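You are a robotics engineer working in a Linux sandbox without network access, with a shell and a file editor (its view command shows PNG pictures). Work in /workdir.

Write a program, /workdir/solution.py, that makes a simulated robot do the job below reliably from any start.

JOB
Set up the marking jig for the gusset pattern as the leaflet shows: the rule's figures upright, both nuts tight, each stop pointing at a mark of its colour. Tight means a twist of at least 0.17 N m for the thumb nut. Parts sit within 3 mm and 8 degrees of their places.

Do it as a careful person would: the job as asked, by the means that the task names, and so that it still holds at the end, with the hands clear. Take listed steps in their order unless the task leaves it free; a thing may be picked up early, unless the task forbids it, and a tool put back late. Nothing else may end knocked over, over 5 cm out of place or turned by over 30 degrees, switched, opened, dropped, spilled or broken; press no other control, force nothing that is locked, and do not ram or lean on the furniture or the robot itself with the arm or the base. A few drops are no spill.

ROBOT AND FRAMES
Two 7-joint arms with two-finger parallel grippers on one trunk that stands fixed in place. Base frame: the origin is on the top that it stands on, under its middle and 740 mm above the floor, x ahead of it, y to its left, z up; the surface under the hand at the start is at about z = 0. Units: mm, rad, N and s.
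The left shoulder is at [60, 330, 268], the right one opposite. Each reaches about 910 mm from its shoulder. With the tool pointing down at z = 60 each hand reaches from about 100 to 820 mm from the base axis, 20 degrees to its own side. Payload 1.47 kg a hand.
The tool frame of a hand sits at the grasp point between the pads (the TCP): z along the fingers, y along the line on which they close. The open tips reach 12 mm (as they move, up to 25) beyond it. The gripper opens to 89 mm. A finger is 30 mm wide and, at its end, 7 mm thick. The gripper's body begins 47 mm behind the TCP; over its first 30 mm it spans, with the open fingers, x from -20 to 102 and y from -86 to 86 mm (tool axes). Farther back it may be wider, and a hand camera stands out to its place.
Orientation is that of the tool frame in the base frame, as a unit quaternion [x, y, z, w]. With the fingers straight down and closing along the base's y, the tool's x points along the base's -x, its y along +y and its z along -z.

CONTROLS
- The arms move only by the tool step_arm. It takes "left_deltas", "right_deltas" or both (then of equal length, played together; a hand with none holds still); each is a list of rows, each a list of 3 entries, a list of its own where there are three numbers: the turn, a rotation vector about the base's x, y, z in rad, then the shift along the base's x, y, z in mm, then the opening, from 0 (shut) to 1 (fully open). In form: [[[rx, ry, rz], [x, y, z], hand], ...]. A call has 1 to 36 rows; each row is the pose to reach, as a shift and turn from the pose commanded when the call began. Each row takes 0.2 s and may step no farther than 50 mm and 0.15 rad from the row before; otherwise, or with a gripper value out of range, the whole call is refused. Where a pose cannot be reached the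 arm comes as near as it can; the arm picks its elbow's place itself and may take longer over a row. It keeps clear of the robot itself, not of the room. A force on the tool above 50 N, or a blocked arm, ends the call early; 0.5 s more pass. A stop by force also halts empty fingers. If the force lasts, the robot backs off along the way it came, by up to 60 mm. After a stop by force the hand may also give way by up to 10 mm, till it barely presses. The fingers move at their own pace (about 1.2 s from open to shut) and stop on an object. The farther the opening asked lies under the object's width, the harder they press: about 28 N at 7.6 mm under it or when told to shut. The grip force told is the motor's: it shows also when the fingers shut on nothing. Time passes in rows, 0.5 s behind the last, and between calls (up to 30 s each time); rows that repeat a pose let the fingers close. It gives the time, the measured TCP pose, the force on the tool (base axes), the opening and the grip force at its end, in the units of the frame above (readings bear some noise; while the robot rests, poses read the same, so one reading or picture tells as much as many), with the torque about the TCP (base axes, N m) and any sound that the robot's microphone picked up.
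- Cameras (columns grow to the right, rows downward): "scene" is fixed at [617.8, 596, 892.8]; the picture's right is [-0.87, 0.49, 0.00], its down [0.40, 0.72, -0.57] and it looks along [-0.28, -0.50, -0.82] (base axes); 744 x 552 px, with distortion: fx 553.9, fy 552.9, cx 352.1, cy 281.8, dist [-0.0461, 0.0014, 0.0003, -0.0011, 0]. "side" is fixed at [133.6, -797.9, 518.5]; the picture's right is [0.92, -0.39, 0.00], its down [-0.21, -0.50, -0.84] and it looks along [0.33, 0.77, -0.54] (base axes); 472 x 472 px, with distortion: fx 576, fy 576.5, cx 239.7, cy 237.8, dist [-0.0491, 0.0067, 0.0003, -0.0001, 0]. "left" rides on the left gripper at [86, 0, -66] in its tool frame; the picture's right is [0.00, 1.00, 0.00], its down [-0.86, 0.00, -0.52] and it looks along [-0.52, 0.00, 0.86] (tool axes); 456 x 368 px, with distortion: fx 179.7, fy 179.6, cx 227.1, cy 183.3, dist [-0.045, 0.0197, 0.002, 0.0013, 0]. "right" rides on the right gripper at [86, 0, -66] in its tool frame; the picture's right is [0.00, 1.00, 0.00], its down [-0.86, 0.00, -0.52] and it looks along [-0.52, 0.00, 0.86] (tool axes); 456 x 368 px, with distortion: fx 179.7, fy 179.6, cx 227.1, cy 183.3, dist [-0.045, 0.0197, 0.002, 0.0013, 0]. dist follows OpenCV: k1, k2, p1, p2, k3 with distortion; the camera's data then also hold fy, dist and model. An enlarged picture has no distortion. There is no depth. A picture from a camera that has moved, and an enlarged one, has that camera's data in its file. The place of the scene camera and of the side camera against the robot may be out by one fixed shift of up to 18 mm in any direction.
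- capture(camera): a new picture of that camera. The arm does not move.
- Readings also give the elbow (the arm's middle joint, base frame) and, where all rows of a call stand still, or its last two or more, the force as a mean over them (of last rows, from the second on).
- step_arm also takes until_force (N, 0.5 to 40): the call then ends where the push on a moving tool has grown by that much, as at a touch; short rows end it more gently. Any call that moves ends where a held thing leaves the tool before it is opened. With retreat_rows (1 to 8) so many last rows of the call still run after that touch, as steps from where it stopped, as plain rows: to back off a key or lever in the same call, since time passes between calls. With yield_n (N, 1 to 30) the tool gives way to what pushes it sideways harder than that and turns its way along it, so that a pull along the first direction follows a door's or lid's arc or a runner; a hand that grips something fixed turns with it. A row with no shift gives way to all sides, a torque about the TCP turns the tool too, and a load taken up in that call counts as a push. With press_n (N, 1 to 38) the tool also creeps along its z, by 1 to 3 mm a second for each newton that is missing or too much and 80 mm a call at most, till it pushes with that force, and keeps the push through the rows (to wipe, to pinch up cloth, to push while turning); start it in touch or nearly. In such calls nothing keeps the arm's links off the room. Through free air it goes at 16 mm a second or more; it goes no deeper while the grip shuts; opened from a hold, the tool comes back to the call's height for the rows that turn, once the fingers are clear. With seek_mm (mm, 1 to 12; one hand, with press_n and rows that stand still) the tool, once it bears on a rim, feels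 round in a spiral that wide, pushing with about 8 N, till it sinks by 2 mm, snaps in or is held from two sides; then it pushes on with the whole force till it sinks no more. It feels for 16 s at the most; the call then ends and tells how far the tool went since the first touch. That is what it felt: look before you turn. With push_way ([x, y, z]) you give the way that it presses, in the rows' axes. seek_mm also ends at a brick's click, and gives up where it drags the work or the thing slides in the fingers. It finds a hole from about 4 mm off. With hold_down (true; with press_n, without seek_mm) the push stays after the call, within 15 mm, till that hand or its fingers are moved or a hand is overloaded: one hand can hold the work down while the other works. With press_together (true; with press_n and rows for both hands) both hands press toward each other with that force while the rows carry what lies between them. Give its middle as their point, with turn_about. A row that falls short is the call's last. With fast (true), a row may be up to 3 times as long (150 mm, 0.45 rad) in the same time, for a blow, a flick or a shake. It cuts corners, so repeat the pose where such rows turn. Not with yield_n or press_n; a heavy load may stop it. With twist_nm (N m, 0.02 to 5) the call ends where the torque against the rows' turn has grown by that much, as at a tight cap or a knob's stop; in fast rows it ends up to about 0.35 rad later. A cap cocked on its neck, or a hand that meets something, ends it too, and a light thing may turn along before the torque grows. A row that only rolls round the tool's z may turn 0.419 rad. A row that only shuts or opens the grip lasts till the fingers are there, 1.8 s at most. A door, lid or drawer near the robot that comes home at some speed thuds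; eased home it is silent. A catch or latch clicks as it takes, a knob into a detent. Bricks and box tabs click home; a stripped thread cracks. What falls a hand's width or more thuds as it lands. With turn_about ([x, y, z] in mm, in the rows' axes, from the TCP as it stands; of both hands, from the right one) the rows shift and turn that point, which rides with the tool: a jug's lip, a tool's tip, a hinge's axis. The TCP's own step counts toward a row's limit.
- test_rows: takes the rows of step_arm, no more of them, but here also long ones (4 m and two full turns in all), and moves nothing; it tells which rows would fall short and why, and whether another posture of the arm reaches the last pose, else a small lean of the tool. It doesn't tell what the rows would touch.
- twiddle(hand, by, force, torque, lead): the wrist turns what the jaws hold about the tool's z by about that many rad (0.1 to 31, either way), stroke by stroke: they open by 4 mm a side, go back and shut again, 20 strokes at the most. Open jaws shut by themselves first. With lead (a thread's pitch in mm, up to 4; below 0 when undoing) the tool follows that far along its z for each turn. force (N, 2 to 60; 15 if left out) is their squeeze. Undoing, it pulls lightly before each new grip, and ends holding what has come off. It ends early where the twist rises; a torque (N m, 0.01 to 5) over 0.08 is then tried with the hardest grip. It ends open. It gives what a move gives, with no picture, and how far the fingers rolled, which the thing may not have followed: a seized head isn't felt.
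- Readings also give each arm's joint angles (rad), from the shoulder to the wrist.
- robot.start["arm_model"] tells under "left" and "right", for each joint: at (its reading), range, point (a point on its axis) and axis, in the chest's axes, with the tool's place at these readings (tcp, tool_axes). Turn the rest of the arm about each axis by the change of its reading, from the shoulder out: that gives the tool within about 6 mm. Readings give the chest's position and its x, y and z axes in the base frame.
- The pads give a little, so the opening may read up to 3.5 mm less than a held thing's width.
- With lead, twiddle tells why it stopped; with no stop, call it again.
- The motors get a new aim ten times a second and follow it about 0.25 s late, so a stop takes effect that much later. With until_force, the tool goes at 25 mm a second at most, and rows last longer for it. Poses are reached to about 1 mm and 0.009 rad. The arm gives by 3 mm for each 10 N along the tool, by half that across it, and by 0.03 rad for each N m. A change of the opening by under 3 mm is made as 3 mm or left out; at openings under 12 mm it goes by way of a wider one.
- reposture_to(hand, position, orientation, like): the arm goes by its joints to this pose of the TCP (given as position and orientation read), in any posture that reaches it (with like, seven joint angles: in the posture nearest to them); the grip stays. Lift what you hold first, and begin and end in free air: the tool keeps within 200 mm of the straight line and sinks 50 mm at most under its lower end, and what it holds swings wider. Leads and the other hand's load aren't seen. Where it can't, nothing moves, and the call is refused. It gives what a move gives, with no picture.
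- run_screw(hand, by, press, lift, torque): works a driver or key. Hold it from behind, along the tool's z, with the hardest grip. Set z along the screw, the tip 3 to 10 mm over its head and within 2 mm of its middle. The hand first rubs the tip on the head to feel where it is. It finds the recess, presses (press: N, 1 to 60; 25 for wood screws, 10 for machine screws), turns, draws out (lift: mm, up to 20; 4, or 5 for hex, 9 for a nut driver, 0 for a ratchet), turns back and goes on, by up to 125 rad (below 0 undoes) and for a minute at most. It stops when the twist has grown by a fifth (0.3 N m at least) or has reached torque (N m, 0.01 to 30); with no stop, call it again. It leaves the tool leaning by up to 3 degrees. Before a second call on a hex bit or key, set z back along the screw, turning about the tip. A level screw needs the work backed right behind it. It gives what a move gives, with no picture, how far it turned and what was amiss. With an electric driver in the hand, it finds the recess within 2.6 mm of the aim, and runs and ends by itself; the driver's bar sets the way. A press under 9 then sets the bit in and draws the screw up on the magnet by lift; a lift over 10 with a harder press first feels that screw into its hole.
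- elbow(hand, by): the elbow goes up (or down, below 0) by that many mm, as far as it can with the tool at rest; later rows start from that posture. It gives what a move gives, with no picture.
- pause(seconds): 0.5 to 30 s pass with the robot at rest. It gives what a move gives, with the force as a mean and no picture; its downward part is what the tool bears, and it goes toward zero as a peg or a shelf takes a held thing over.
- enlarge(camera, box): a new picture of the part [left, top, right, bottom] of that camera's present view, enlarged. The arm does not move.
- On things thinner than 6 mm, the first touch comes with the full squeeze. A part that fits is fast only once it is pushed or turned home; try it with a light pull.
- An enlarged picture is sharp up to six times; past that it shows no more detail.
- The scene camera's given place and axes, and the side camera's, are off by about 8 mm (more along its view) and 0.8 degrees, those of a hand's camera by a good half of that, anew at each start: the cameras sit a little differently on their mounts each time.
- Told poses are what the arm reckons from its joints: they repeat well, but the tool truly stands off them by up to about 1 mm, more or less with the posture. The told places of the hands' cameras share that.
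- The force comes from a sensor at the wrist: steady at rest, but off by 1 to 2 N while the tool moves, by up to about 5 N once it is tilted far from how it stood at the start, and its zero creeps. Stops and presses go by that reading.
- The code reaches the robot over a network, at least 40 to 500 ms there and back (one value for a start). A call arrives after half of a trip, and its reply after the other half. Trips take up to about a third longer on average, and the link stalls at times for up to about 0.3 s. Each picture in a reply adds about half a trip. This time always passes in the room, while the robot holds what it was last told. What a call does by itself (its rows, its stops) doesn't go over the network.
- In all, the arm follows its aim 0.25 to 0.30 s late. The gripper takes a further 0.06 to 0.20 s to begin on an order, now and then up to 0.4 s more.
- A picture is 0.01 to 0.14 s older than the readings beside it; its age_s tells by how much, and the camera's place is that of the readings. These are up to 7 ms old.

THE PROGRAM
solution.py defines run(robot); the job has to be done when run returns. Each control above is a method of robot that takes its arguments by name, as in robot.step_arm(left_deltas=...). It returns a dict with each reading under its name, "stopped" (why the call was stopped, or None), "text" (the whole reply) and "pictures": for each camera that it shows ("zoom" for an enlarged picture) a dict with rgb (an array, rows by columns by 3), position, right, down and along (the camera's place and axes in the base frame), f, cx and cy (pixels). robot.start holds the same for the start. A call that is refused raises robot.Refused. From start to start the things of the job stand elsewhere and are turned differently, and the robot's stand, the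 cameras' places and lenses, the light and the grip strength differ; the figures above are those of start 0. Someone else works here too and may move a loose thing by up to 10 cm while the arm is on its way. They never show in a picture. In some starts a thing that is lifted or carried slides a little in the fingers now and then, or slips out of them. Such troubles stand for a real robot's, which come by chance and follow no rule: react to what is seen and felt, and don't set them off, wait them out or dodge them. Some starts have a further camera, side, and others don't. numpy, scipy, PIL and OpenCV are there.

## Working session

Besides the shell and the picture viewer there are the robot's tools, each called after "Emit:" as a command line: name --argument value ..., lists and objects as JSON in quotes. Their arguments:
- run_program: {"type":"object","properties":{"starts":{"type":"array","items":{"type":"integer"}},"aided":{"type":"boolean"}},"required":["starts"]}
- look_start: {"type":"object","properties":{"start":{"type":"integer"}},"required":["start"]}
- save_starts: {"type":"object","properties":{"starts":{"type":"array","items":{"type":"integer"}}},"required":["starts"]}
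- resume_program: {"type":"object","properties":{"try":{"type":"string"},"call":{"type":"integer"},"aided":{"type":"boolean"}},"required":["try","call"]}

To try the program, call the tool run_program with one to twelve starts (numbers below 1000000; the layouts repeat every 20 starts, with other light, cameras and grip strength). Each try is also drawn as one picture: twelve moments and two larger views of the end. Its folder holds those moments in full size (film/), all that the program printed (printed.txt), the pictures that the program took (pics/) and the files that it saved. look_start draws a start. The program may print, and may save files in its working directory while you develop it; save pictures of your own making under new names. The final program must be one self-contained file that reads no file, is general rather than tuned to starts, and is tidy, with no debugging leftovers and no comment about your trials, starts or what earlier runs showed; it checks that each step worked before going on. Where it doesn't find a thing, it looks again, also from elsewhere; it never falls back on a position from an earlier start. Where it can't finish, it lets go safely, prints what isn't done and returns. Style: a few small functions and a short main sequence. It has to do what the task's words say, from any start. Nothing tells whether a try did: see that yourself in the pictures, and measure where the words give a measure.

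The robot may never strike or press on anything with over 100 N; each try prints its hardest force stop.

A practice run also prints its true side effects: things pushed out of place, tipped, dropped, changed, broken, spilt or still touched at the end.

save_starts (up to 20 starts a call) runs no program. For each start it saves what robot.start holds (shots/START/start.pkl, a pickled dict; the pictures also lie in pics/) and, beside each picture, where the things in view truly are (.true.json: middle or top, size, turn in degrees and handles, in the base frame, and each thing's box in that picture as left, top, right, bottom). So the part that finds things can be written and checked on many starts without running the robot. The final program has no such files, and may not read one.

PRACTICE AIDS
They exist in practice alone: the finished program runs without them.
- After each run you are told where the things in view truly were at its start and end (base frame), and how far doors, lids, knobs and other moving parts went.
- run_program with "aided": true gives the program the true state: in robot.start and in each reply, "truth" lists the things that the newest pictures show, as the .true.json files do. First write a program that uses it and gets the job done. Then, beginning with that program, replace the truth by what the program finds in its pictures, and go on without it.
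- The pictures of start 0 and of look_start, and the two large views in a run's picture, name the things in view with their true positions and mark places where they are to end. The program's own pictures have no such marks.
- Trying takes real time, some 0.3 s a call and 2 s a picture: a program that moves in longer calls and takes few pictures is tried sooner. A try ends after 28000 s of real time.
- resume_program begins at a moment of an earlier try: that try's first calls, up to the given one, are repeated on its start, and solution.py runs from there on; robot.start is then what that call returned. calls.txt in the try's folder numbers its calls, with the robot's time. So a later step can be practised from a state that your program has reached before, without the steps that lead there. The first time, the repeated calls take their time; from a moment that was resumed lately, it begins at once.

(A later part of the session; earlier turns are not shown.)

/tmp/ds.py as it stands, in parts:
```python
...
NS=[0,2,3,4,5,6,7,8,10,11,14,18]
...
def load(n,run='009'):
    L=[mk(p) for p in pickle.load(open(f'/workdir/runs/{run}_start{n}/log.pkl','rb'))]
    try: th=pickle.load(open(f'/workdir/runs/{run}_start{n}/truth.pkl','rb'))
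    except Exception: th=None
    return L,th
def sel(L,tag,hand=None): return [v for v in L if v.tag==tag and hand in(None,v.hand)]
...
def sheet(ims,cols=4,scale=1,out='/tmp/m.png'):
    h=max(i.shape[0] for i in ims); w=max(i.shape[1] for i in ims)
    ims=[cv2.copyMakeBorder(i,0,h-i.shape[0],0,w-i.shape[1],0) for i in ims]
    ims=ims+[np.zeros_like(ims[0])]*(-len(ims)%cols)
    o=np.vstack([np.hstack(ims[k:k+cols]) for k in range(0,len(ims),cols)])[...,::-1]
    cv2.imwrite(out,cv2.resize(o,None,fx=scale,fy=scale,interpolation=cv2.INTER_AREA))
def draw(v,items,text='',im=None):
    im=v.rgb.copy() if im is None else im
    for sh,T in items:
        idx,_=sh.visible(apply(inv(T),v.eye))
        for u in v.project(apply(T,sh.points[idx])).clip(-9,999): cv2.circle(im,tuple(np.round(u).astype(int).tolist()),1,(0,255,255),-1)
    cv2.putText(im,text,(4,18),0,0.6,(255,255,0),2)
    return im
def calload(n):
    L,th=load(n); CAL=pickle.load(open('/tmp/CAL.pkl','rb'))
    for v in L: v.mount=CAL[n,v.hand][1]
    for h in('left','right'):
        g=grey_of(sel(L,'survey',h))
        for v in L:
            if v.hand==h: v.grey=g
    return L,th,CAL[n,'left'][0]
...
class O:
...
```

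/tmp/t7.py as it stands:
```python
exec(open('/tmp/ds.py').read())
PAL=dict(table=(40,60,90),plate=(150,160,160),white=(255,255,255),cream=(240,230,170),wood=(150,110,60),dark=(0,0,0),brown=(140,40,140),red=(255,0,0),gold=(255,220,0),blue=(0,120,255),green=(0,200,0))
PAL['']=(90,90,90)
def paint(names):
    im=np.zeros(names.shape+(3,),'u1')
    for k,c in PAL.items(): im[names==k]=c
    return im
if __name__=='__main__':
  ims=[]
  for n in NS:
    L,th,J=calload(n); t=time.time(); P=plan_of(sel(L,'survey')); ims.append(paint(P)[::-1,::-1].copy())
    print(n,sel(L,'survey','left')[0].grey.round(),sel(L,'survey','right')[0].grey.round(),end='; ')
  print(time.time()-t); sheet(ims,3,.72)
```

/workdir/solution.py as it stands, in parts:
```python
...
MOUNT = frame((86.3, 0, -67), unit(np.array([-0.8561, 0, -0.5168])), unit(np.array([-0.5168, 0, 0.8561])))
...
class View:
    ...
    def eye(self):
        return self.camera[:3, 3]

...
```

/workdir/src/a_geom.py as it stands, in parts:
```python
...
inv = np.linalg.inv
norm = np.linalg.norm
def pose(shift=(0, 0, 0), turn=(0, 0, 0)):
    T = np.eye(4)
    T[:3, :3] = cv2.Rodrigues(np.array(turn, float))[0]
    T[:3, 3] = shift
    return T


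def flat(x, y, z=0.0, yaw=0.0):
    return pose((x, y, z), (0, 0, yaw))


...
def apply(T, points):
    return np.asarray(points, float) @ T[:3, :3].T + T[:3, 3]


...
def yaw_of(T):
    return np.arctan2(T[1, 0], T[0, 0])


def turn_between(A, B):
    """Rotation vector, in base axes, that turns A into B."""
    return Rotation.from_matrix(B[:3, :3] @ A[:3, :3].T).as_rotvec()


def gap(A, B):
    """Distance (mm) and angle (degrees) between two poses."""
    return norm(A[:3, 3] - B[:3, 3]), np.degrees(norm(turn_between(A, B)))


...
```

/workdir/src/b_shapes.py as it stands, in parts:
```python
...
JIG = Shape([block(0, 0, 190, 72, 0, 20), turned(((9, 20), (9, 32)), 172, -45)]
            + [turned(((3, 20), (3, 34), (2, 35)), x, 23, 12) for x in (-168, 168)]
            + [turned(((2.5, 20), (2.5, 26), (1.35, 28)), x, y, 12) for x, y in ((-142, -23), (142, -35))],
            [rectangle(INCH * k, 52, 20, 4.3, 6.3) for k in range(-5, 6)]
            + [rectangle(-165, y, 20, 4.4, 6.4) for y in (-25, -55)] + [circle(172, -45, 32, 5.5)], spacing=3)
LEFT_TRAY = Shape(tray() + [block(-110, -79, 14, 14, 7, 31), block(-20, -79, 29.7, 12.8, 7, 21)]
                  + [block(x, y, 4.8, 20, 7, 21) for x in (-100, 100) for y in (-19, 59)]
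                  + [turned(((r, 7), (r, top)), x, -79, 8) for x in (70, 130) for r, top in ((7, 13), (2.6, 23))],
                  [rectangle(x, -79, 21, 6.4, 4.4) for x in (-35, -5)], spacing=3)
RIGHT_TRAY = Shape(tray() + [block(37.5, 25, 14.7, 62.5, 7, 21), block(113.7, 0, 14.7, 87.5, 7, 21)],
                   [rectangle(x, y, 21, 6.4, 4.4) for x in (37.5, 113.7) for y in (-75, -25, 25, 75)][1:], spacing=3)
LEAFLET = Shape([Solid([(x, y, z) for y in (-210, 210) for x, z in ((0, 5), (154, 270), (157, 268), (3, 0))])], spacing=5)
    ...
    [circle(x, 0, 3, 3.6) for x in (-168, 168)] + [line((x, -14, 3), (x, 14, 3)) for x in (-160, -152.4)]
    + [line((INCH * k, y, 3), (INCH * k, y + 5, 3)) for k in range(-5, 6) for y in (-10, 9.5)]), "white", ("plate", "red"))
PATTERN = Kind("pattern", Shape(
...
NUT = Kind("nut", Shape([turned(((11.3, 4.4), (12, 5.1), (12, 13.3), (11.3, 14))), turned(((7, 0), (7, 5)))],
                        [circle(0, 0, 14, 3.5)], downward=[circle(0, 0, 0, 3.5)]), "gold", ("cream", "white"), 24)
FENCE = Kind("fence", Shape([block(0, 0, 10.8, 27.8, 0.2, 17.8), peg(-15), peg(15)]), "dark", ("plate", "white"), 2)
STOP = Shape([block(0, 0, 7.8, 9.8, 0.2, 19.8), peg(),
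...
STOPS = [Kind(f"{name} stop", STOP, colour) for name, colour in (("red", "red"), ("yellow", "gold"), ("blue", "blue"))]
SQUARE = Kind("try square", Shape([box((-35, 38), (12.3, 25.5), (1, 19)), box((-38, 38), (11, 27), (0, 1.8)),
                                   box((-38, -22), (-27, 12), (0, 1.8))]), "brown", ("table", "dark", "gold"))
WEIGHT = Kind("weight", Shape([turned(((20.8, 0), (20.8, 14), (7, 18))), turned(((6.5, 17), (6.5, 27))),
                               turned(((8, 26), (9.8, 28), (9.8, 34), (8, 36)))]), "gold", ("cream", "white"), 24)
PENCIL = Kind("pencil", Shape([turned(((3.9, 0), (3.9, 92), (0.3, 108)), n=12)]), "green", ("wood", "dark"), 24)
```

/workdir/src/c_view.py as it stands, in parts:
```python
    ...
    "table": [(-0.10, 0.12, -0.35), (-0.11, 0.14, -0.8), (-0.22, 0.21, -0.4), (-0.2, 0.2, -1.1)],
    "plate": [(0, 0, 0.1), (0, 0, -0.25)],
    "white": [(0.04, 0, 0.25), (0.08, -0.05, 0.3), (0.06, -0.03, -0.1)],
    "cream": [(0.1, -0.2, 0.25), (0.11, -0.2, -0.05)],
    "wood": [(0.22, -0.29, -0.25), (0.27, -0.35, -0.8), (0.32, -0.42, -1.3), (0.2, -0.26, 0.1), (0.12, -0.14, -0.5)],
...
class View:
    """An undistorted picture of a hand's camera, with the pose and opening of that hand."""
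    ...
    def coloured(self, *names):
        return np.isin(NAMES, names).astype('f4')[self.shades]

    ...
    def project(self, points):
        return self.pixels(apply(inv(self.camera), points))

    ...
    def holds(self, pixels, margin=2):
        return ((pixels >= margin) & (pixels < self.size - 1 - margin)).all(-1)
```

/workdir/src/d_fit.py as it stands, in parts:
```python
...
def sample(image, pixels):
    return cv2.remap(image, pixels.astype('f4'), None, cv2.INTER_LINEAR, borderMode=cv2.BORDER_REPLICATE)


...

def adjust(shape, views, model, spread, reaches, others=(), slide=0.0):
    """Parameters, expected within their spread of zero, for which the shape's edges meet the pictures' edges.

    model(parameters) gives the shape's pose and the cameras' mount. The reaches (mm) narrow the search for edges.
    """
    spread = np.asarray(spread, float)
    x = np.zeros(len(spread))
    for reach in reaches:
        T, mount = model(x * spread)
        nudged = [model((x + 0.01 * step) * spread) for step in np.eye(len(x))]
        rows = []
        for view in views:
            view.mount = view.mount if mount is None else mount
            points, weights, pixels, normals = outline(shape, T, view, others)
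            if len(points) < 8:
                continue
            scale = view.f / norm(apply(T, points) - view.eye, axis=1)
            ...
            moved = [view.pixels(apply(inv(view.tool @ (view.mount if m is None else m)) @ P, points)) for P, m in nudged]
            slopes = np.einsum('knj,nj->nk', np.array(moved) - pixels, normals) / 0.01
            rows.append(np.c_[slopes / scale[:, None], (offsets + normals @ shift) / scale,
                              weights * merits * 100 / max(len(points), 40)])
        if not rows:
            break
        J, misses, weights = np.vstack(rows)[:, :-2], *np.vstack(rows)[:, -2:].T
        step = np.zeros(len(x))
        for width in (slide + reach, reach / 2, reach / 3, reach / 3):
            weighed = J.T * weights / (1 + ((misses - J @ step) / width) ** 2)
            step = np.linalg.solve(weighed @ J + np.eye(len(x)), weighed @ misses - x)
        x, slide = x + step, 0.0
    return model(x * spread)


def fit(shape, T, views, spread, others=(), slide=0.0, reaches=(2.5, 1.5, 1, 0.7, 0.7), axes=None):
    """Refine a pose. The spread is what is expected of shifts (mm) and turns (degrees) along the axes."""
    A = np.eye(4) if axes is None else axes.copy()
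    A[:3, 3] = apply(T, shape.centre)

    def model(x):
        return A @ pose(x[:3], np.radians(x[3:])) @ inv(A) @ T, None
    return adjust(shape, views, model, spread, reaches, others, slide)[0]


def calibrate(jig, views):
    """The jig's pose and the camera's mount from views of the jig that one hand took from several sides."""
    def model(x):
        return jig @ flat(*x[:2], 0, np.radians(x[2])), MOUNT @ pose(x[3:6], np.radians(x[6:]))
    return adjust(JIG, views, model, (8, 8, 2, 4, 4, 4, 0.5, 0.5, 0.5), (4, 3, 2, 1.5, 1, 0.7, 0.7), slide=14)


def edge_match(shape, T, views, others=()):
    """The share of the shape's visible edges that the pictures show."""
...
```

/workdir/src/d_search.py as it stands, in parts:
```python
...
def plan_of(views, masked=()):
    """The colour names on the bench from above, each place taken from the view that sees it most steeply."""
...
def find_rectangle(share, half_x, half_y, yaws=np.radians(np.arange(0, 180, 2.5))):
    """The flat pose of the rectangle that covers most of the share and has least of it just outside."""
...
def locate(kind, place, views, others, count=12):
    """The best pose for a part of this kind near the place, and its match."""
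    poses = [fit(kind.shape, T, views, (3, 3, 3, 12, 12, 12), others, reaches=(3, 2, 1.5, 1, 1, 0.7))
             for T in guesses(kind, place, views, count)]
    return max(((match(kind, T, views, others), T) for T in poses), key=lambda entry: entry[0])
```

View /tmp/m.png

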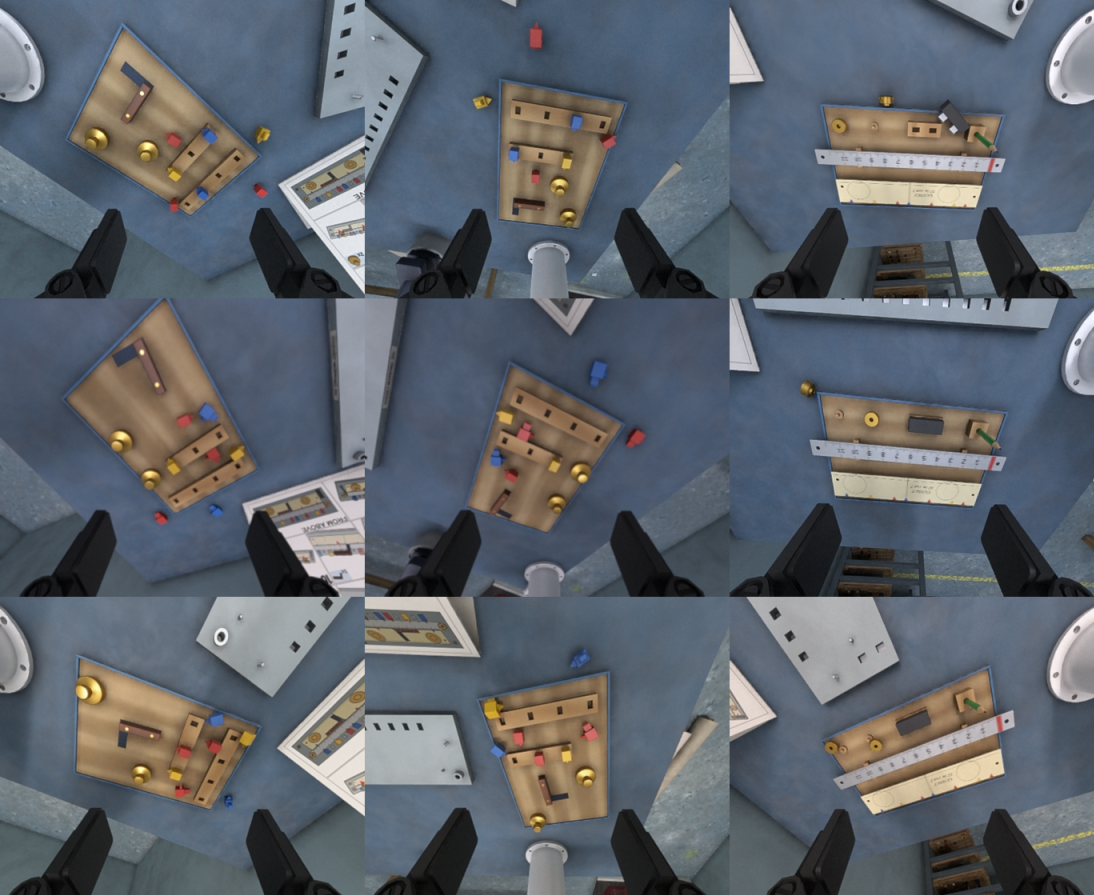

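```bash
cd /workdir; cat > /tmp/a2.py <<'E'
exec(open('/tmp/t7.py').read().split("if __name__")[0])
TR=pickle.load(open('/tmp/TR.pkl','rb')); LF=pickle.load(open('/tmp/LF.pkl','rb'))
def find_leaflet(views):
    face = np.array([(x, y, 5 + x * 265 / 154) for x in (2, 20, 40, 60) for y in np.linspace(-206, 206, 15)])
    around = np.vstack([face[:15] - (12, 0, 8), face[::15] - (0, 12, 0), face[14::15] + (0, 12, 0)])
    places = np.array(list(itertools.product(np.arange(440, 680, 4), np.arange(-360, 360, 4), [0])))
    def pale(points):
        pixels = [v.project(places[:, None] + points) for v in views]
        return sum((sample(v.coloured("white","plate"), p) - 0.5) * v.holds(p) for v, p in zip(views, pixels)).clip(-.5,.5).mean(1)
    return pose(places[(pale(face) - pale(around)).argmax()])
ims=[]
for n in NS:
    L,th,J=calload(n); V=sel(L,'survey')
    for v in V: v.mount=MOUNT
    t=time.time(); P=plan_of(V)
    j=find_rectangle(np.isin(P,('plate','white')),190,72)
    wood=np.isin(P,('wood','cream','gold','brown','red'))
    side=PLAN[...,1]>0
    tl=find_rectangle(wood*side,155,105); tr=find_rectangle(wood*~side,155,105)
    lf=find_leaflet(V)
    def g(A,B): return (A[:2,3]-B[:2,3]).round(), round((np.degrees(yaw_of(A)-yaw_of(B))+90)%180-90)
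    print(n,g(j,J),g(tl,TR[n,'left']),g(tr,TR[n,'right']),g(lf,LF[n]),round(time.time()-t,1))
    ims.append(paint(P)[::-1,::-1].copy())
sheet(ims,3,.55)
E
python3 /tmp/a2.py
```

```text
0 (array([-7., -3.]), 0) (array([-7., -0.]), -1) (array([-5., -6.]), 0) (array([-10.,   5.]), -1) 1.7
2 (array([4., 1.]), 0) (array([-2., -2.]), 1) (array([-7., -4.]), -1) (array([ 1., -1.]), 1) 1.5
3 (array([-11.,  -2.]), 1) (array([-9., -4.]), 1) (array([-0., -9.]), 0) (array([-6., -6.]), 2) 1.7
4 (array([ 4., -3.]), -2) (array([ 4., -6.]), -1) (array([-5.,  3.]), 1) (array([ 6., -3.]), -2) 1.6
5 (array([-2.,  0.]), 0) (array([-7., -0.]), 0) (array([-11.,   2.]), -1) (array([-6., -4.]), 1) 1.6
6 (array([1., 0.]), 0) (array([2., 3.]), 0) (array([-5.,  6.]), 1) (array([-3.,  4.]), 1) 1.6
7 (array([ 4., -7.]), 1) (array([-0., -4.]), -1) (array([ 2., -1.]), 1) (array([ 3., -4.]), -1) 1.5
8 (array([-4.,  3.]), 0) (array([-5., -2.]), 0) (array([-13.,  -2.]), 1) (array([-3., 10.]), 1) 1.5
10 (array([8., 4.]), -1) (array([ -1., -13.]), 0) (array([ 5., -7.]), 1) (array([8., 1.]), 0) 1.6
11 (array([5., 4.]), -1) (array([-1., -3.]), -2) (array([-6., -1.]), 0) (array([5., 9.]), 0) 1.5
14 (array([-5., -3.]), 0) (array([ -9., -12.]), -2) (array([-12.,   5.]), -1) (array([-8., -3.]), 0) 1.5
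18 (array([ 0., -4.]), -1) (array([-5., -8.]), -1) (array([-11.,  -9.]), 0) (array([ 7., -6.]), 0) 1.5
```

View /tmp/m.png

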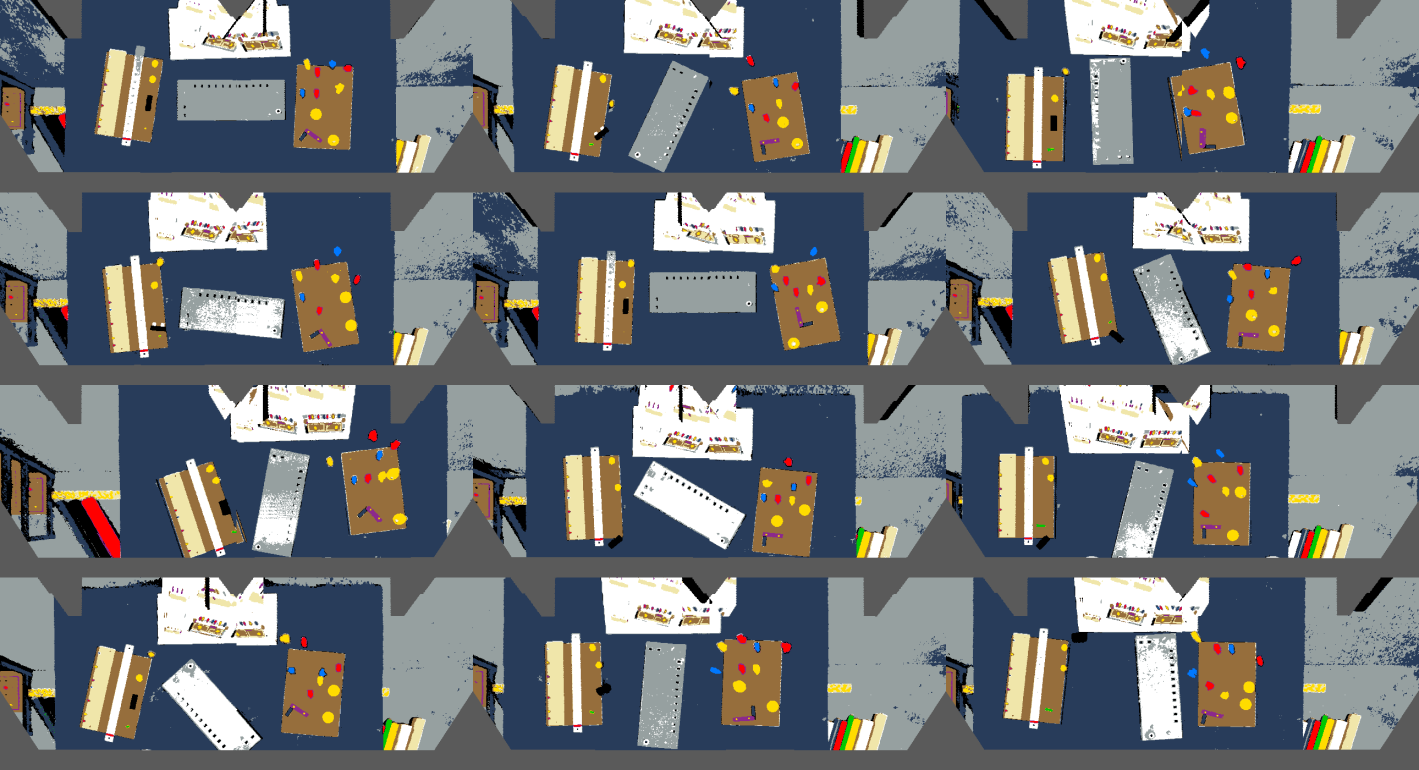

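```bash
cd /workdir; python3 - <<'E'
import re
s=open('src/c_view.py').read()
s=s.replace('''    "plate": [(0, 0, 0.1), (0, 0, -0.25)],
    "white": [(0.04, 0, 0.25), (0.08, -0.05, 0.3), (0.06, -0.03, -0.1)],
''','''    "pale": [(0, 0, 0.1), (0, 0, -0.25), (0.04, 0, 0.25), (0.08, -0.05, 0.3), (0.06, -0.03, -0.1)],
''')
open('src/c_view.py','w').write(s)
s=open('src/b_shapes.py').read()
s=s.replace('"white", ("plate", "red")','"pale", ("red",)').replace('("cream", "white")','("cream", "pale")').replace('("plate", "white")','("pale",)')
open('src/b_shapes.py','w').write(s)
s=open('/tmp/t7.py').read().replace('plate=','pale=')
open('/tmp/t7.py','w').write(s)
E
cat > /tmp/a3.py <<'E'
exec(open('/tmp/ds.py').read())
cv2.setNumThreads(1)
TR=pickle.load(open('/tmp/TR.pkl','rb')); LF=pickle.load(open('/tmp/LF.pkl','rb'))
KN={'red notch stop':STOPS[0],'yellow notch stop':STOPS[1],'blue notch stop':STOPS[2],'end fence':FENCE,'thumb nut':NUT,'try square':SQUARE,'brass weight':WEIGHT,'short pencil':PENCIL}
def groups(n):
    L,th,J=calload(n); out=[]
    fixed=[O(JIG,J),O(LEFT_TRAY,TR[n,'left']),O(RIGHT_TRAY,TR[n,'right']),O(LEAFLET,LF[n])]
    for t in th:
        if t['name'] not in KN: continue
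        c=np.array(t['centre']); V=[v for v in L if v.tag==t['name']]
        V=sorted(V,key=lambda v:norm(v.project(c)-v.size/2))[:3]
        out.append((KN[t['name']],t,V))
    return out,fixed
def work(n):
    G,fixed=groups(n); res=[]
    for kind,t,V in G:
        c=np.array(t['centre']); t0=time.time()
        m,T=locate(kind,np.array([c[0]+4,c[1]-5,20]),V,fixed)
        res.append((n,kind.name,t,m,T,time.time()-t0))
    return res
if __name__=='__main__':
    import multiprocessing as mp
    with mp.Pool(2) as p: RES=sum(p.map(work,NS),[])
    pickle.dump(RES,open('/tmp/RES.pkl','wb'))
    for n,name,t,m,T,dt in RES:
        k=[k for k in KN.values() if k.name==name][0]
        e=apply(T,k.shape.centre)-t['centre']; tilt=np.degrees(np.arccos(T[2,2].clip(-1,1)))
        dy=(np.degrees(yaw_of(T))-t['yaw']+180/k.likeness)%(360/k.likeness)-180/k.likeness if k.likeness<3 else 0
        if m<.72 or norm(e)>2.2 or abs(tilt-t['tilt'])>4 or (abs(dy)>5 and not 70<tilt<110): print(n,name,round(m,2),e.round(1),round(tilt),t['tilt'],round(dy))
    for k in KN.values(): print(k.name,np.round(np.percentile([r[3] for r in RES if r[1]==k.name],[0,50,100]),2),round(np.mean([r[5] for r in RES if r[1]==k.name]),1))
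E
export OMP_NUM_THREADS=1 OPENBLAS_NUM_THREADS=1; time python3 /tmp/a3.py
```

```text
0 pencil 0.81 [ 0.3 -0.2 -4.6] 1 0 0
0 try square 0.38 [ 10.7  -7.  -15.1] 110 0 -174
0 weight 0.82 [ -0.4   0.1 -20.5] 178 0 0
0 weight 0.86 [ -0.9  -0.8 -20.5] 175 0 0
0 blue stop 0.65 [-1.  -0.7  1.2] 0 0 0
2 try square 0.69 [-1.1  0.5  1.1] 2 0 1
2 weight 0.78 [  0.2  -0.2 -21.5] 176 0 0
2 weight 0.84 [ -0.5   0.7 -21.4] 175 0 0
2 blue stop 0.67 [-0.5  0.1  0.4] 0 0 -1
2 blue stop 0.71 [-1.1 -0.2  0.2] 0 0 0
2 nut 0.69 [0.7 0.4 0.5] 87 90 0
3 fence 0.67 [ 1.  -0.8 -0.6] 10 0 0
3 pencil 0.75 [ 1.1  2.6 -1.9] 0 0 0
3 try square 0.38 [-20.   -2.7   4.8] 2 0 0
3 weight 0.81 [  0.9   1.4 -22.5] 177 0 0
3 blue stop 0.52 [-3.   4.5  3.6] 64 90 -74
3 red stop 0.6 [-0.7  6.3 -2.9] 95 90 -63
4 fence 0.57 [ 0.1 -1.1  4.9] 89 90 -86
4 pencil 0.7 [ 1.4 -0.7 -1. ] 1 0 0
4 try square 0.58 [-4.  -2.1 -2.5] 1 0 -1
4 weight 0.81 [  2.   -0.1 -22.5] 175 0 0
4 yellow stop 0.9 [ 1.7  0.2 -1.6] 1 0 0
4 blue stop 0.68 [ 1.2  0.6 -1.5] 1 0 0
4 blue stop 0.92 [ 1.5 -0.9 -1.5] 0 0 0
4 nut 0.78 [ 1.3 -0.1 -0.9] 6 0 0
5 fence 0.82 [-1.4  1.2  2.3] 0 0 1
5 pencil 0.86 [ -0.6   0.4 -18.9] 180 0 0
5 try square 0.56 [-0.9  0.5  0.6] 8 0 0
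5 weight 0.72 [  0.1   0.2 -21.3] 179 0 0
5 blue stop 0.72 [-0.5 -0.3  0. ] 0 0 0
6 pencil 0.8 [ 0.  1. -2.] 0 0 0
6 try square 0.45 [-1.2  1.8  4.6] 19 0 4
6 weight 0.81 [ -0.3  -0.3 -22.1] 176 0 0
6 red stop 0.82 [ 0.3  0.6 -9.4] 90 90 179
6 blue stop 0.7 [0.5 0.6 0.4] 1 0 0
6 blue stop 0.66 [0.  1.1 0.2] 0 0 0
7 try square 0.79 [-0.2  0.8 -2.4] 2 0 0
7 weight 0.85 [  1.5   0.6 -22.7] 176 0 0
7 blue stop 0.65 [-0.3  1.   0.2] 0 0 0
8 try square 0.75 [-0.1  0.2 -2.4] 1 0 0
8 blue stop 0.7 [-0.2  0.2 -0.3] 0 0 0
8 blue stop 0.48 [-0.2  0.6 14.5] 155 0 -175
10 pencil 0.76 [  0.5  -0.3 -11.2] 180 0 0
11 weight 0.7 [ -7.6  -1.6 -18.8] 137 0 0
11 weight 0.82 [ -0.9   1.4 -21.5] 178 0 0
11 blue stop 0.72 [-0.6  0.8 -0. ] 0 0 -1
11 blue stop 0.55 [-0.1  1.9 -2.3] 87 90 -62
14 pencil 0.79 [ 0.2  0.8 -5.5] 0 0 0
14 try square 0.36 [-27.4  -2.5  -6.8] 67 0 -171
14 weight 0.48 [  0.3   1.  -16.6] 166 0 0
14 weight 0.48 [  2.8   1.5 -17. ] 152 0 0
14 red stop 0.48 [-1.6  1.3 -1.8] 1 0 1
14 yellow stop 0.43 [-0.3  2.   1.6] 24 19 -8
14 red stop 0.46 [ 1.6  0.7 -2.7] 117 108 -1
14 blue stop 0.47 [ 0.3  0.3 -1. ] 2 0 -5
14 red stop 0.47 [-0.3  1.1  9.6] 177 0 177
14 yellow stop 0.49 [2.7 0.8 9.3] 178 0 -180
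14 blue stop 0.47 [-0.4  1.6  9. ] 178 0 -180
14 nut 0.78 [ 0.3  1.5 -0.3] 13 22 0
18 pencil 0.82 [-0.4 -0.9 -2.1] 1 0 0
18 try square 0.75 [-0.1  0.6 -2.6] 1 0 -1
18 weight 0.82 [  1.8   1.2 -23.3] 176 0 0
18 weight 0.82 [  1.4   2.  -22.9] 175 0 0
18 blue stop 0.65 [ 0.6  1.3 11.5] 178 0 179
red stop [0.46 0.85 0.91] 1.2
yellow stop [0.43 0.9  0.93] 1.3
blue stop [0.47 0.7  0.92] 1.3
fence [0.57 0.78 0.83] 1.2
nut [0.69 0.84 0.9 ] 0.8
try square [0.36 0.63 0.79] 1.7
weight [0.48 0.82 0.87] 1.0
pencil [0.7  0.81 0.86] 0.7
real	1m34.247s
user	3m2.603s
sys	0m1.811s
```

```bash
cd /workdir; cat > /tmp/a4.py <<'E'
exec(open('/tmp/a3.py').read().split("if __name__")[0])
exec(open('/tmp/t7.py').read().split("if __name__")[0].split('\n',1)[1])
RES=pickle.load(open(os.environ.get('RES','/tmp/RES.pkl'),'rb'))
def show(cases,scale=.55,colour=True):
    ims=[]
    for n,name,k in cases:
        G,fixed=groups(n); rs=[r for r in RES if r[0]==n]
        idx=[i for i,r in enumerate(rs) if r[1]==name]
        i=sorted(idx,key=lambda i:rs[i][3])[k]
        kind,t,V=G[i]
        ims+=[draw(v,[(kind.shape,rs[i][4])],f'{n} {rs[i][3]:.2f}') for v in V]
        if colour: ims+=[paint(NAMES[v.shades]) for v in V]
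    sheet(ims,6,scale)
if __name__=='__main__': show(eval(sys.argv[1]),*eval(sys.argv[2]) if len(sys.argv)>2 else ())
E
python3 /tmp/a4.py "[(14,'red stop',0),(0,'try square',0),(3,'blue stop',0),(3,'red stop',0),(8,'blue stop',0),(11,'blue stop',0)]" "(.5,)"
```

```text
(no output)
```

View /tmp/m.png

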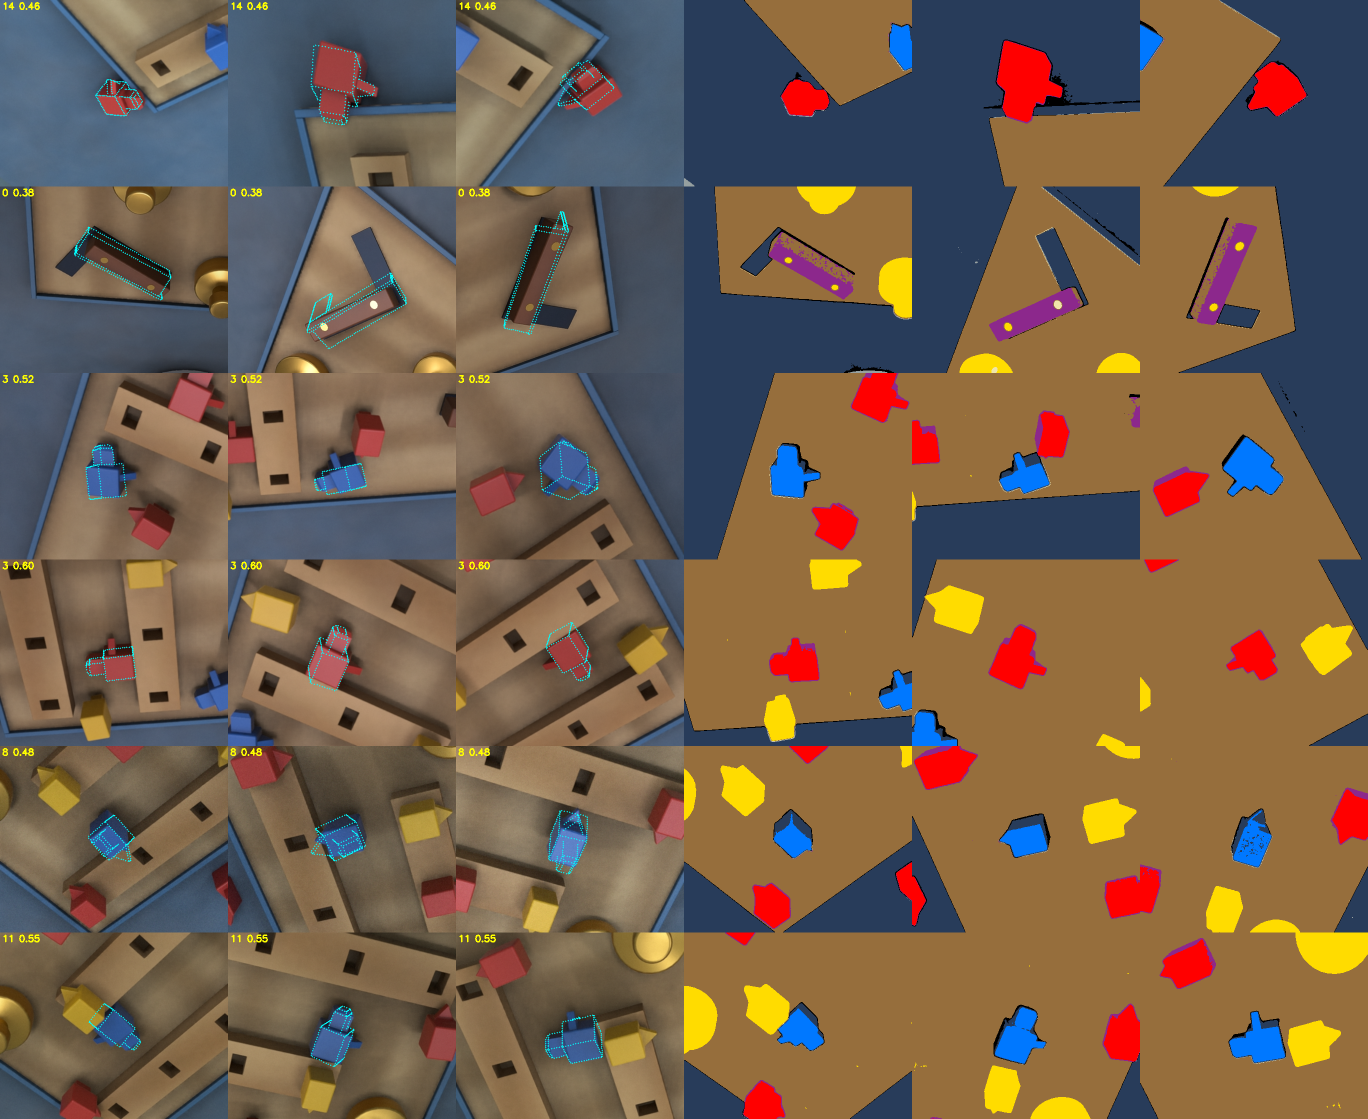

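```bash
cd /workdir; cat > /tmp/a5.py <<'E'
exec(open('/tmp/ds.py').read())
cv2.setNumThreads(1)
CAL=pickle.load(open('/tmp/CAL.pkl','rb'))
def work(n):
    L,th,J=calload(n); V=sel(L,'survey')
    for v in L: v.mount=MOUNT
    P=plan_of(V); j=find_rectangle(P=='pale',190,72); out={}
    t=time.time()
    for h in('left','right'):
        res=[]
        for k in (0,np.pi):
            vs=sel(L,'jig',h)+sel(L,'survey',h)
            T,m=calibrate(j@flat(0,0,0,k),vs)
            for v in vs: v.mount=m
            res.append((edge_match(JIG,T,vs),T,m))
        res.sort(key=lambda r:-r[0]); e,T,m=res[0]
        d=inv(MOUNT)@m
        print(n,h,round(e,2),round(res[1][0],2),np.round(gap(T,CAL[n,'left'][0]),1),np.round(gap(m,CAL[n,h][1]),1),d[:3,3].round(1),np.degrees(turn_between(np.eye(4),d)).round(1),round(time.time()-t))
        out[n,h]=(T,m)
    return out
import multiprocessing as mp
with mp.Pool(2) as p: o=p.map(work,NS)
pickle.dump({k:v for d in o for k,v in d.items()},open('/tmp/CAL2.pkl','wb'))
E
export OMP_NUM_THREADS=1 OPENBLAS_NUM_THREADS=1; time python3 /tmp/a5.py | sort -n
```

```text
3 left 0.63 0.28 [4.6 0.6] [5.9 0.8] [4.5 3.6 8.3] [-0.  -0.6  0.2] 0
3 right 0.65 0.29 [1.8 1.3] [1.4 2. ] [ 0.8  0.7 -0.4] [ 0.5 -0.3  1.3] 1
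4 left 0.83 0.34 [0. 0.] [0. 0.] [ 1.8 -6.3  6.2] [0.1 0.5 0.4] 0
4 right 0.86 0.37 [1.2 0.5] [0.1 0. ] [ 0.7  0.6 -3.1] [ 0.1 -0.3 -0.2] 1
5 left 0.8 0.33 [0. 0.] [0. 0.] [-4.3 -0.4 -0.5] [-0.4 -0.1 -0.1] 0
5 right 0.83 0.35 [1.  0.4] [0. 0.] [2.5 1.  3.8] [-0.1 -0.4 -0.2] 1
6 left 0.83 0.33 [0. 0.] [0. 0.] [-1.6 -4.9 -1.9] [-0.1  0.2 -0.2] 0
6 right 0.85 0.34 [0.5 0. ] [0. 0.] [-0.7  0.2  0.4] [ 0.2 -0.7  0.4] 1
10 left 0.86 0.33 [0. 0.] [0.1 0. ] [ -0.9  -4.  -10. ] [-0.1  0.   0.1] 0
10 right 0.86 0.23 [0.6 0.2] [0. 0.] [-0.5  0.5 -8.3] [ 0.4  0.  -0.1] 1
11 left 0.86 0.27 [0. 0.] [0. 0.] [-3.  -0.7 -6.1] [0.2 0.2 0.5] 0
11 right 0.81 0.32 [1.3 0.3] [0. 0.] [-0.3 -6.2  0.7] [-0.3  0.   0.3] 1
real	0m8.046s
user	0m14.793s
sys	0m0.487s
```

```bash
cd /workdir; export OMP_NUM_THREADS=1 OPENBLAS_NUM_THREADS=1 PYTHONUNBUFFERED=1; time python3 /tmp/a5.py | sort -n
```

```text
0 left 0.76 0.32 [0. 0.] [0. 0.] [-0.4  3.3  4.9] [-0.1 -0.3 -0.2] 0
0 right 0.84 0.36 [0.3 0.2] [0. 0.] [ 3.3 -0.5 -3.1] [-0.2 -0.1  0.7] 1
2 left 0.84 0.34 [0. 0.] [0. 0.] [0.7 2.9 0.1] [ 0.4 -0.3  0.2] 0
2 right 0.87 0.37 [2.  0.1] [0. 0.] [-3.9  0.8 -5.9] [-0.1  0.1  0.4] 1
3 left 0.63 0.28 [4.6 0.6] [5.9 0.8] [4.5 3.6 8.3] [-0.  -0.6  0.2] 0
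3 right 0.65 0.29 [1.8 1.3] [1.4 2. ] [ 0.8  0.7 -0.4] [ 0.5 -0.3  1.3] 1
4 left 0.83 0.34 [0. 0.] [0. 0.] [ 1.8 -6.3  6.2] [0.1 0.5 0.4] 0
4 right 0.86 0.37 [1.2 0.5] [0.1 0. ] [ 0.7  0.6 -3.1] [ 0.1 -0.3 -0.2] 1
5 left 0.8 0.33 [0. 0.] [0. 0.] [-4.3 -0.4 -0.5] [-0.4 -0.1 -0.1] 0
5 right 0.83 0.35 [1.  0.4] [0. 0.] [2.5 1.  3.8] [-0.1 -0.4 -0.2] 1
6 left 0.83 0.33 [0. 0.] [0. 0.] [-1.6 -4.9 -1.9] [-0.1  0.2 -0.2] 0
6 right 0.85 0.34 [0.5 0. ] [0. 0.] [-0.7  0.2  0.4] [ 0.2 -0.7  0.4] 1
7 left 0.84 0.32 [0. 0.] [0. 0.] [ 4.8 -3.4  2.4] [ 0.1 -0.2  0.3] 0
7 right 0.83 0.35 [0.1 0. ] [0. 0.] [ 4.3  0.2 -5.9] [ 0.1 -0.2  0.3] 1
8 left 0.88 0.37 [0. 0.] [0. 0.] [-2.   2.2 -3.9] [-0.1 -0.2  0.1] 0
8 right 0.84 0.37 [0.6 0. ] [0. 0.] [3.  1.7 6.2] [-0.4 -0.3  0.3] 1
10 left 0.86 0.33 [0. 0.] [0.1 0. ] [ -0.9  -4.  -10. ] [-0.1  0.   0.1] 0
10 right 0.86 0.23 [0.6 0.2] [0. 0.] [-0.5  0.5 -8.3] [ 0.4  0.  -0.1] 1
11 left 0.86 0.27 [0. 0.] [0. 0.] [-3.  -0.7 -6.1] [0.2 0.2 0.5] 0
11 right 0.81 0.32 [1.3 0.3] [0. 0.] [-0.3 -6.2  0.7] [-0.3  0.   0.3] 1
14 left 0.8 0.33 [0. 0.] [0. 0.] [ 0.4  1.5 -1.1] [-0.2  0.5  0.1] 0
14 right 0.57 0.23 [1.  0.2] [0.7 0.2] [-8.3 -0.4 10.2] [-0.1  0.8  0.4] 1
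18 left 0.86 0.33 [0. 0.] [0. 0.] [ 5.3 -3.7  2.1] [-0.4 -0.2  0.1] 0
18 right 0.87 0.34 [1.8 0. ] [0. 0.] [3.5 2.  7.5] [ 0.1  0.4 -0.4] 1
real	0m7.783s
user	0m14.483s
sys	0m0.483s
```

```bash
cd /workdir; cat > /tmp/a6.py <<'E'
exec(open('/tmp/ds.py').read())
CAL=pickle.load(open('/tmp/CAL2.pkl','rb'))
ims=[]
for n,h in ((3,'left'),(3,'right'),(14,'right')):
    L,th,J=calload(n); T,m=CAL[n,h]
    vs=sel(L,'jig',h)+sel(L,'survey',h)
    for v in vs: v.mount=m
    es=[edge_match(JIG,T,[v]) for v in vs]
    print(n,h,np.round(es,2),[t['centre'] for t in th if 'jig' in t['name']],T[:3,3].round(1))
    print([ (v.tool[:3,3].round().tolist(), np.degrees(np.arccos(-v.tool[2,2])).round(1)) for v in vs[:5]])
    k=4+int(np.argmax([v.holds(v.project(apply(T,JIG.points))).sum() for v in vs[4:]]))
    ims+=[draw(v,[(JIG,T)]) for v in vs[:4]+[vs[k]]]
sheet(ims,5,.62)
E
python3 /tmp/a6.py; grep -i -n "jig" runs/009_start3/printed.txt | head; ls runs/009_start3
```

```text
3 left [0.81 0.15 0.45 0.14 0.86 0.82 0.89 0.9 ] [[363.0, 258.0, 18.0]] [359.6 258.6   0. ]
[([384.0, 303.0, 175.0], np.float64(0.1)), ([348.0, 309.0, 175.0], np.float64(0.2)), ([341.0, 274.0, 175.0], np.float64(0.1)), ([376.0, 267.0, 176.0], np.float64(0.3)), ([330.0, 330.0, 380.0], np.float64(0.1))]
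3 right [0.8  0.71 0.9  0.87 0.   0.   0.34 0.29] [[363.0, 258.0, 18.0]] [362.4 258.3   0. ]
[([387.0, 295.0, 173.0], np.float64(0.1)), ([371.0, 264.0, 176.0], np.float64(0.2)), ([337.0, 279.0, 175.0], np.float64(0.0)), ([352.0, 312.0, 175.0], np.float64(0.2)), ([330.0, -330.0, 380.0], np.float64(0.1))]
14 right [0.72 0.73 0.78 0.74 0.   0.   0.29 0.29] [[334.0, 176.0, 18.0]] [334.4 175.8   0. ]
[([447.0, 142.0, 174.0], np.float64(0.2)), ([425.0, 112.0, 175.0], np.float64(0.2)), ([395.0, 135.0, 176.0], np.float64(0.3)), ([418.0, 164.0, 175.0], np.float64(0.3)), ([330.0, -330.0, 380.0], np.float64(0.1))]
calls.txt
film
film.png
log.pkl
pics
printed.txt
solution.py
truth.pkl
```

View /tmp/m.png

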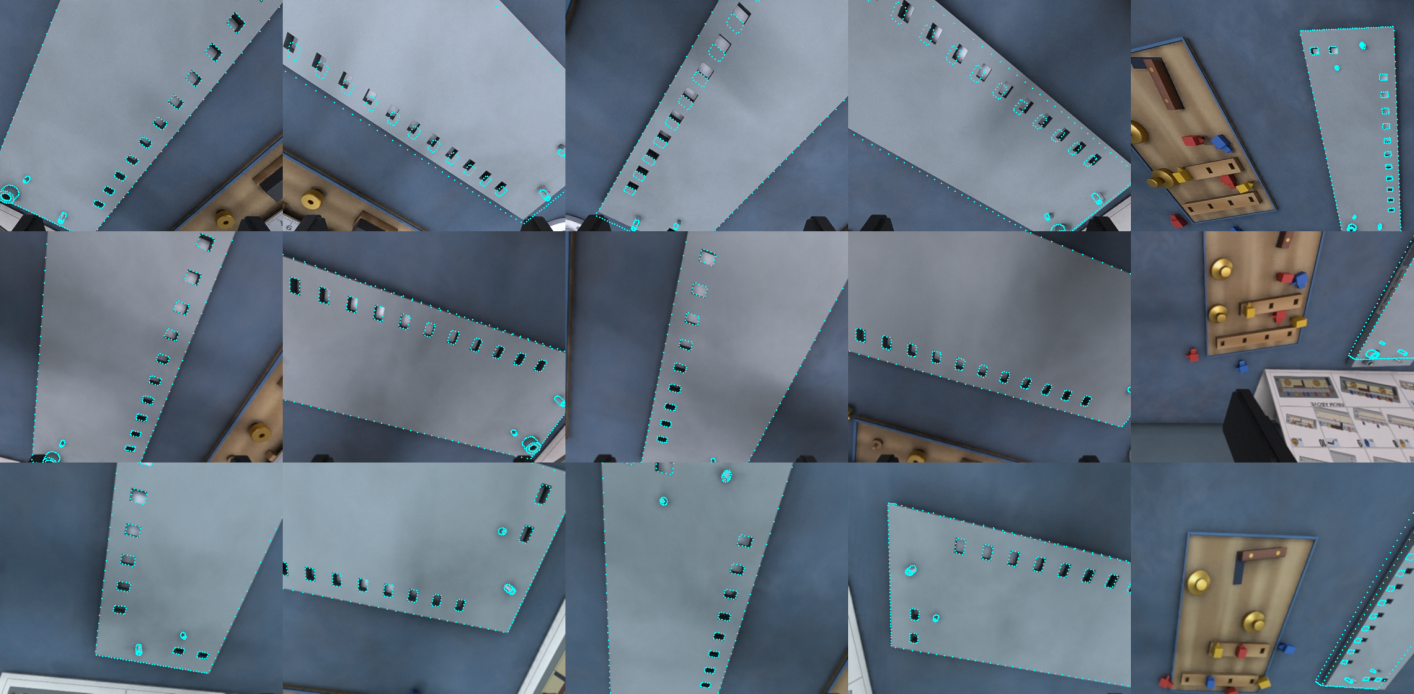

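```bash
cd /workdir; python3 - <<'E'
s=open('src/d_fit.py').read()
s=s.replace('''def adjust(shape, views, model, spread, reaches, others=(), slide=0.0):''','''def adjust(shape, views, model, spread, reaches, others=(), slides=()):''')
s=s.replace('''    model(parameters) gives the shape's pose and the cameras' mount. The reaches (mm) narrow the search for edges.
''','''    model(parameters) gives the shape's pose and the cameras' mount. In the first rounds the outline slides as a
    whole, by up to the slides (mm); the reaches (mm) then narrow the search for each edge.
''')
s=s.replace('''    for reach in reaches:
        T, mount''','''    for slide, reach in [(slide, reaches[0]) for slide in slides] + [(0, reach) for reach in reaches]:
        T, mount''')
s=s.replace('''        for width in (slide + reach, reach / 2, reach / 3, reach / 3):''','''        for width in (slide + reach) * np.array((1, 1 / 2, 1 / 3, 1 / 3)):''')
s=s.replace('''        x, slide = x + step, 0.0
''','''        x = x + step
''')
s=s.replace('''others=(), slide=0.0, reaches=(2.5''','''others=(), slides=(), reaches=(2.5''').replace("reaches, others, slide)[0]","reaches, others, slides)[0]")
s=s.replace('''(8, 8, 2, 4, 4, 4, 0.5, 0.5, 0.5), (4, 3, 2, 1.5, 1, 0.7, 0.7), slide=14)''','''(8, 8, 2, 6, 6, 6, 0.5, 0.5, 0.5), (3, 2, 1.5, 1, 0.7, 0.7), slides=(16, 12, 8))''')
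open('src/d_fit.py','w').write(s)
s=open('/tmp/a5.py').read()
s=s.replace("res.append((edge_match(JIG,T,vs),T,m))","res.append((edge_match(JIG,T,vs),T,m))").replace(",round(time.time()-t))",",np.round([edge_match(JIG,T,[View(dict(rgb=v.rgb,f=v.f,cx=v.centre[0],cy=v.centre[1]),v.tool,m,v.opening,None)]) for v in vs],1))")
open('/tmp/a5.py','w').write(s)
E
export OMP_NUM_THREADS=1 OPENBLAS_NUM_THREADS=1 PYTHONUNBUFFERED=1; time python3 /tmp/a5.py | sort -n
```

```text
0 left 0.76 0.32 [0. 0.] [0.1 0. ] [-0.4  3.4  4.9] [-0.  -0.3 -0.2] [0.8 0.8 0.8 0.8 0.7 0.7 0.  0. ]
0 right 0.84 0.29 [0.3 0.1] [0. 0.] [ 3.4 -0.5 -3.1] [-0.3 -0.1  0.7] [0.9 0.9 0.8 0.9 0.  0.  0.8 0.8]
2 left 0.84 0.34 [0. 0.] [0.1 0. ] [0.7 3.  0.1] [ 0.5 -0.3  0.2] [0.8 0.9 0.9 0.9 0.8 0.8 0.  0. ]
2 right 0.88 0.37 [2.  0.1] [0. 0.] [-3.9  0.9 -5.9] [-0.1  0.1  0.4] [0.8 0.9 0.9 0.9 0.  0.  0.9 0.9]
3 left 0.87 0.24 [0. 0.] [0. 0.] [-0.4  6.7  9.6] [-0.1  0.2 -0. ] [0.9 0.9 0.9 0.9 0.9 0.8 0.9 0.9]
3 right 0.82 0.29 [0.9 0.7] [0. 0.] [-0.3  1.6 -0.5] [ 0.7  0.5 -0.5] [0.8 0.7 0.9 0.9 0.  0.  0.9 0.8]
4 left 0.83 0.34 [0.1 0. ] [0.2 0.1] [ 1.8 -6.4  6.2] [0.1 0.5 0.4] [0.9 0.9 0.8 0.9 0.8 0.8 0.  0. ]
4 right 0.86 0.37 [1.2 0.5] [0.1 0. ] [ 0.7  0.6 -3.1] [ 0.1 -0.3 -0.2] [0.9 0.9 0.8 0.9 0.  0.  0.9 0.9]
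5 left 0.8 0.33 [0. 0.] [0. 0.] [-4.3 -0.4 -0.5] [-0.4 -0.1 -0.1] [0.9 0.8 0.7 0.9 0.8 0.8 0.  0. ]
5 right 0.83 0.35 [1.  0.4] [0. 0.] [2.5 1.1 3.8] [-0.  -0.4 -0.2] [0.9 0.9 0.8 0.9 0.  0.  0.8 0.8]
6 left 0.83 0.34 [0. 0.] [0.1 0. ] [-1.6 -4.9 -1.9] [-0.1  0.2 -0.2] [0.9 0.8 0.9 0.9 0.8 0.8 0.  0. ]
6 right 0.85 0.34 [0.5 0. ] [0. 0.] [-0.7  0.2  0.4] [ 0.2 -0.7  0.4] [0.9 1.  0.9 0.8 0.  0.  0.8 0.8]
7 left 0.84 0.32 [0. 0.] [0. 0.] [ 4.8 -3.4  2.4] [ 0.1 -0.2  0.3] [0.9 0.8 0.9 0.9 0.8 0.8 0.  0. ]
7 right 0.83 0.35 [0.1 0. ] [0.1 0. ] [ 4.3  0.2 -6. ] [ 0.1 -0.2  0.3] [0.9 0.9 0.9 0.7 0.  0.  0.8 0.8]
8 left 0.88 0.37 [0. 0.] [0. 0.] [-2.   2.2 -3.9] [-0.1 -0.2  0.1] [0.9 0.9 0.9 0.9 0.8 0.9 0.  0. ]
8 right 0.84 0.33 [0.6 0. ] [0. 0.] [3.  1.7 6.3] [-0.4 -0.3  0.3] [0.9 0.9 0.8 0.9 0.  0.  0.8 0.8]
10 left 0.86 0.33 [0.1 0. ] [0.1 0. ] [ -1.   -4.1 -10.1] [-0.1  0.   0.1] [0.9 0.8 0.9 0.9 0.9 0.8 0.  0. ]
10 right 0.87 0.29 [0.7 0.2] [0. 0.] [-0.5  0.6 -8.3] [ 0.4  0.  -0.1] [0.9 0.9 0.9 0.8 0.  0.  0.9 0.9]
11 left 0.86 0.28 [0. 0.] [0. 0.] [-3.1 -0.7 -6.2] [0.2 0.2 0.5] [0.9 0.9 0.9 0.8 0.8 0.8 0.  0. ]
11 right 0.81 0.32 [1.3 0.3] [0.1 0. ] [-0.3 -6.2  0.7] [-0.3  0.   0.3] [0.9 0.8 0.9 0.9 0.  0.  0.7 0.7]
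14 left 0.8 0.33 [0. 0.] [0.1 0. ] [ 0.4  1.6 -1.1] [-0.2  0.5  0.1] [0.8 0.8 0.8 0.8 0.8 0.8 0.  0. ]
14 right 0.82 0.23 [0.9 0.1] [4.7 1.1] [-4.3 -0.8 10.8] [-0.2 -0.2  0.3] [0.8 0.8 0.8 0.8 0.  0.  0.8 0.8]
18 left 0.86 0.27 [0. 0.] [0.1 0. ] [ 5.3 -3.8  2.2] [-0.5 -0.3  0.2] [0.9 0.8 0.9 0.9 0.9 0.8 0.  0. ]
18 right 0.87 0.31 [1.8 0. ] [0. 0.] [3.5 2.1 7.5] [ 0.1  0.4 -0.4] [0.9 0.9 0.9 0.8 0.  0.  0.9 0.9]
real	0m10.888s
user	0m20.208s
sys	0m0.637s
```

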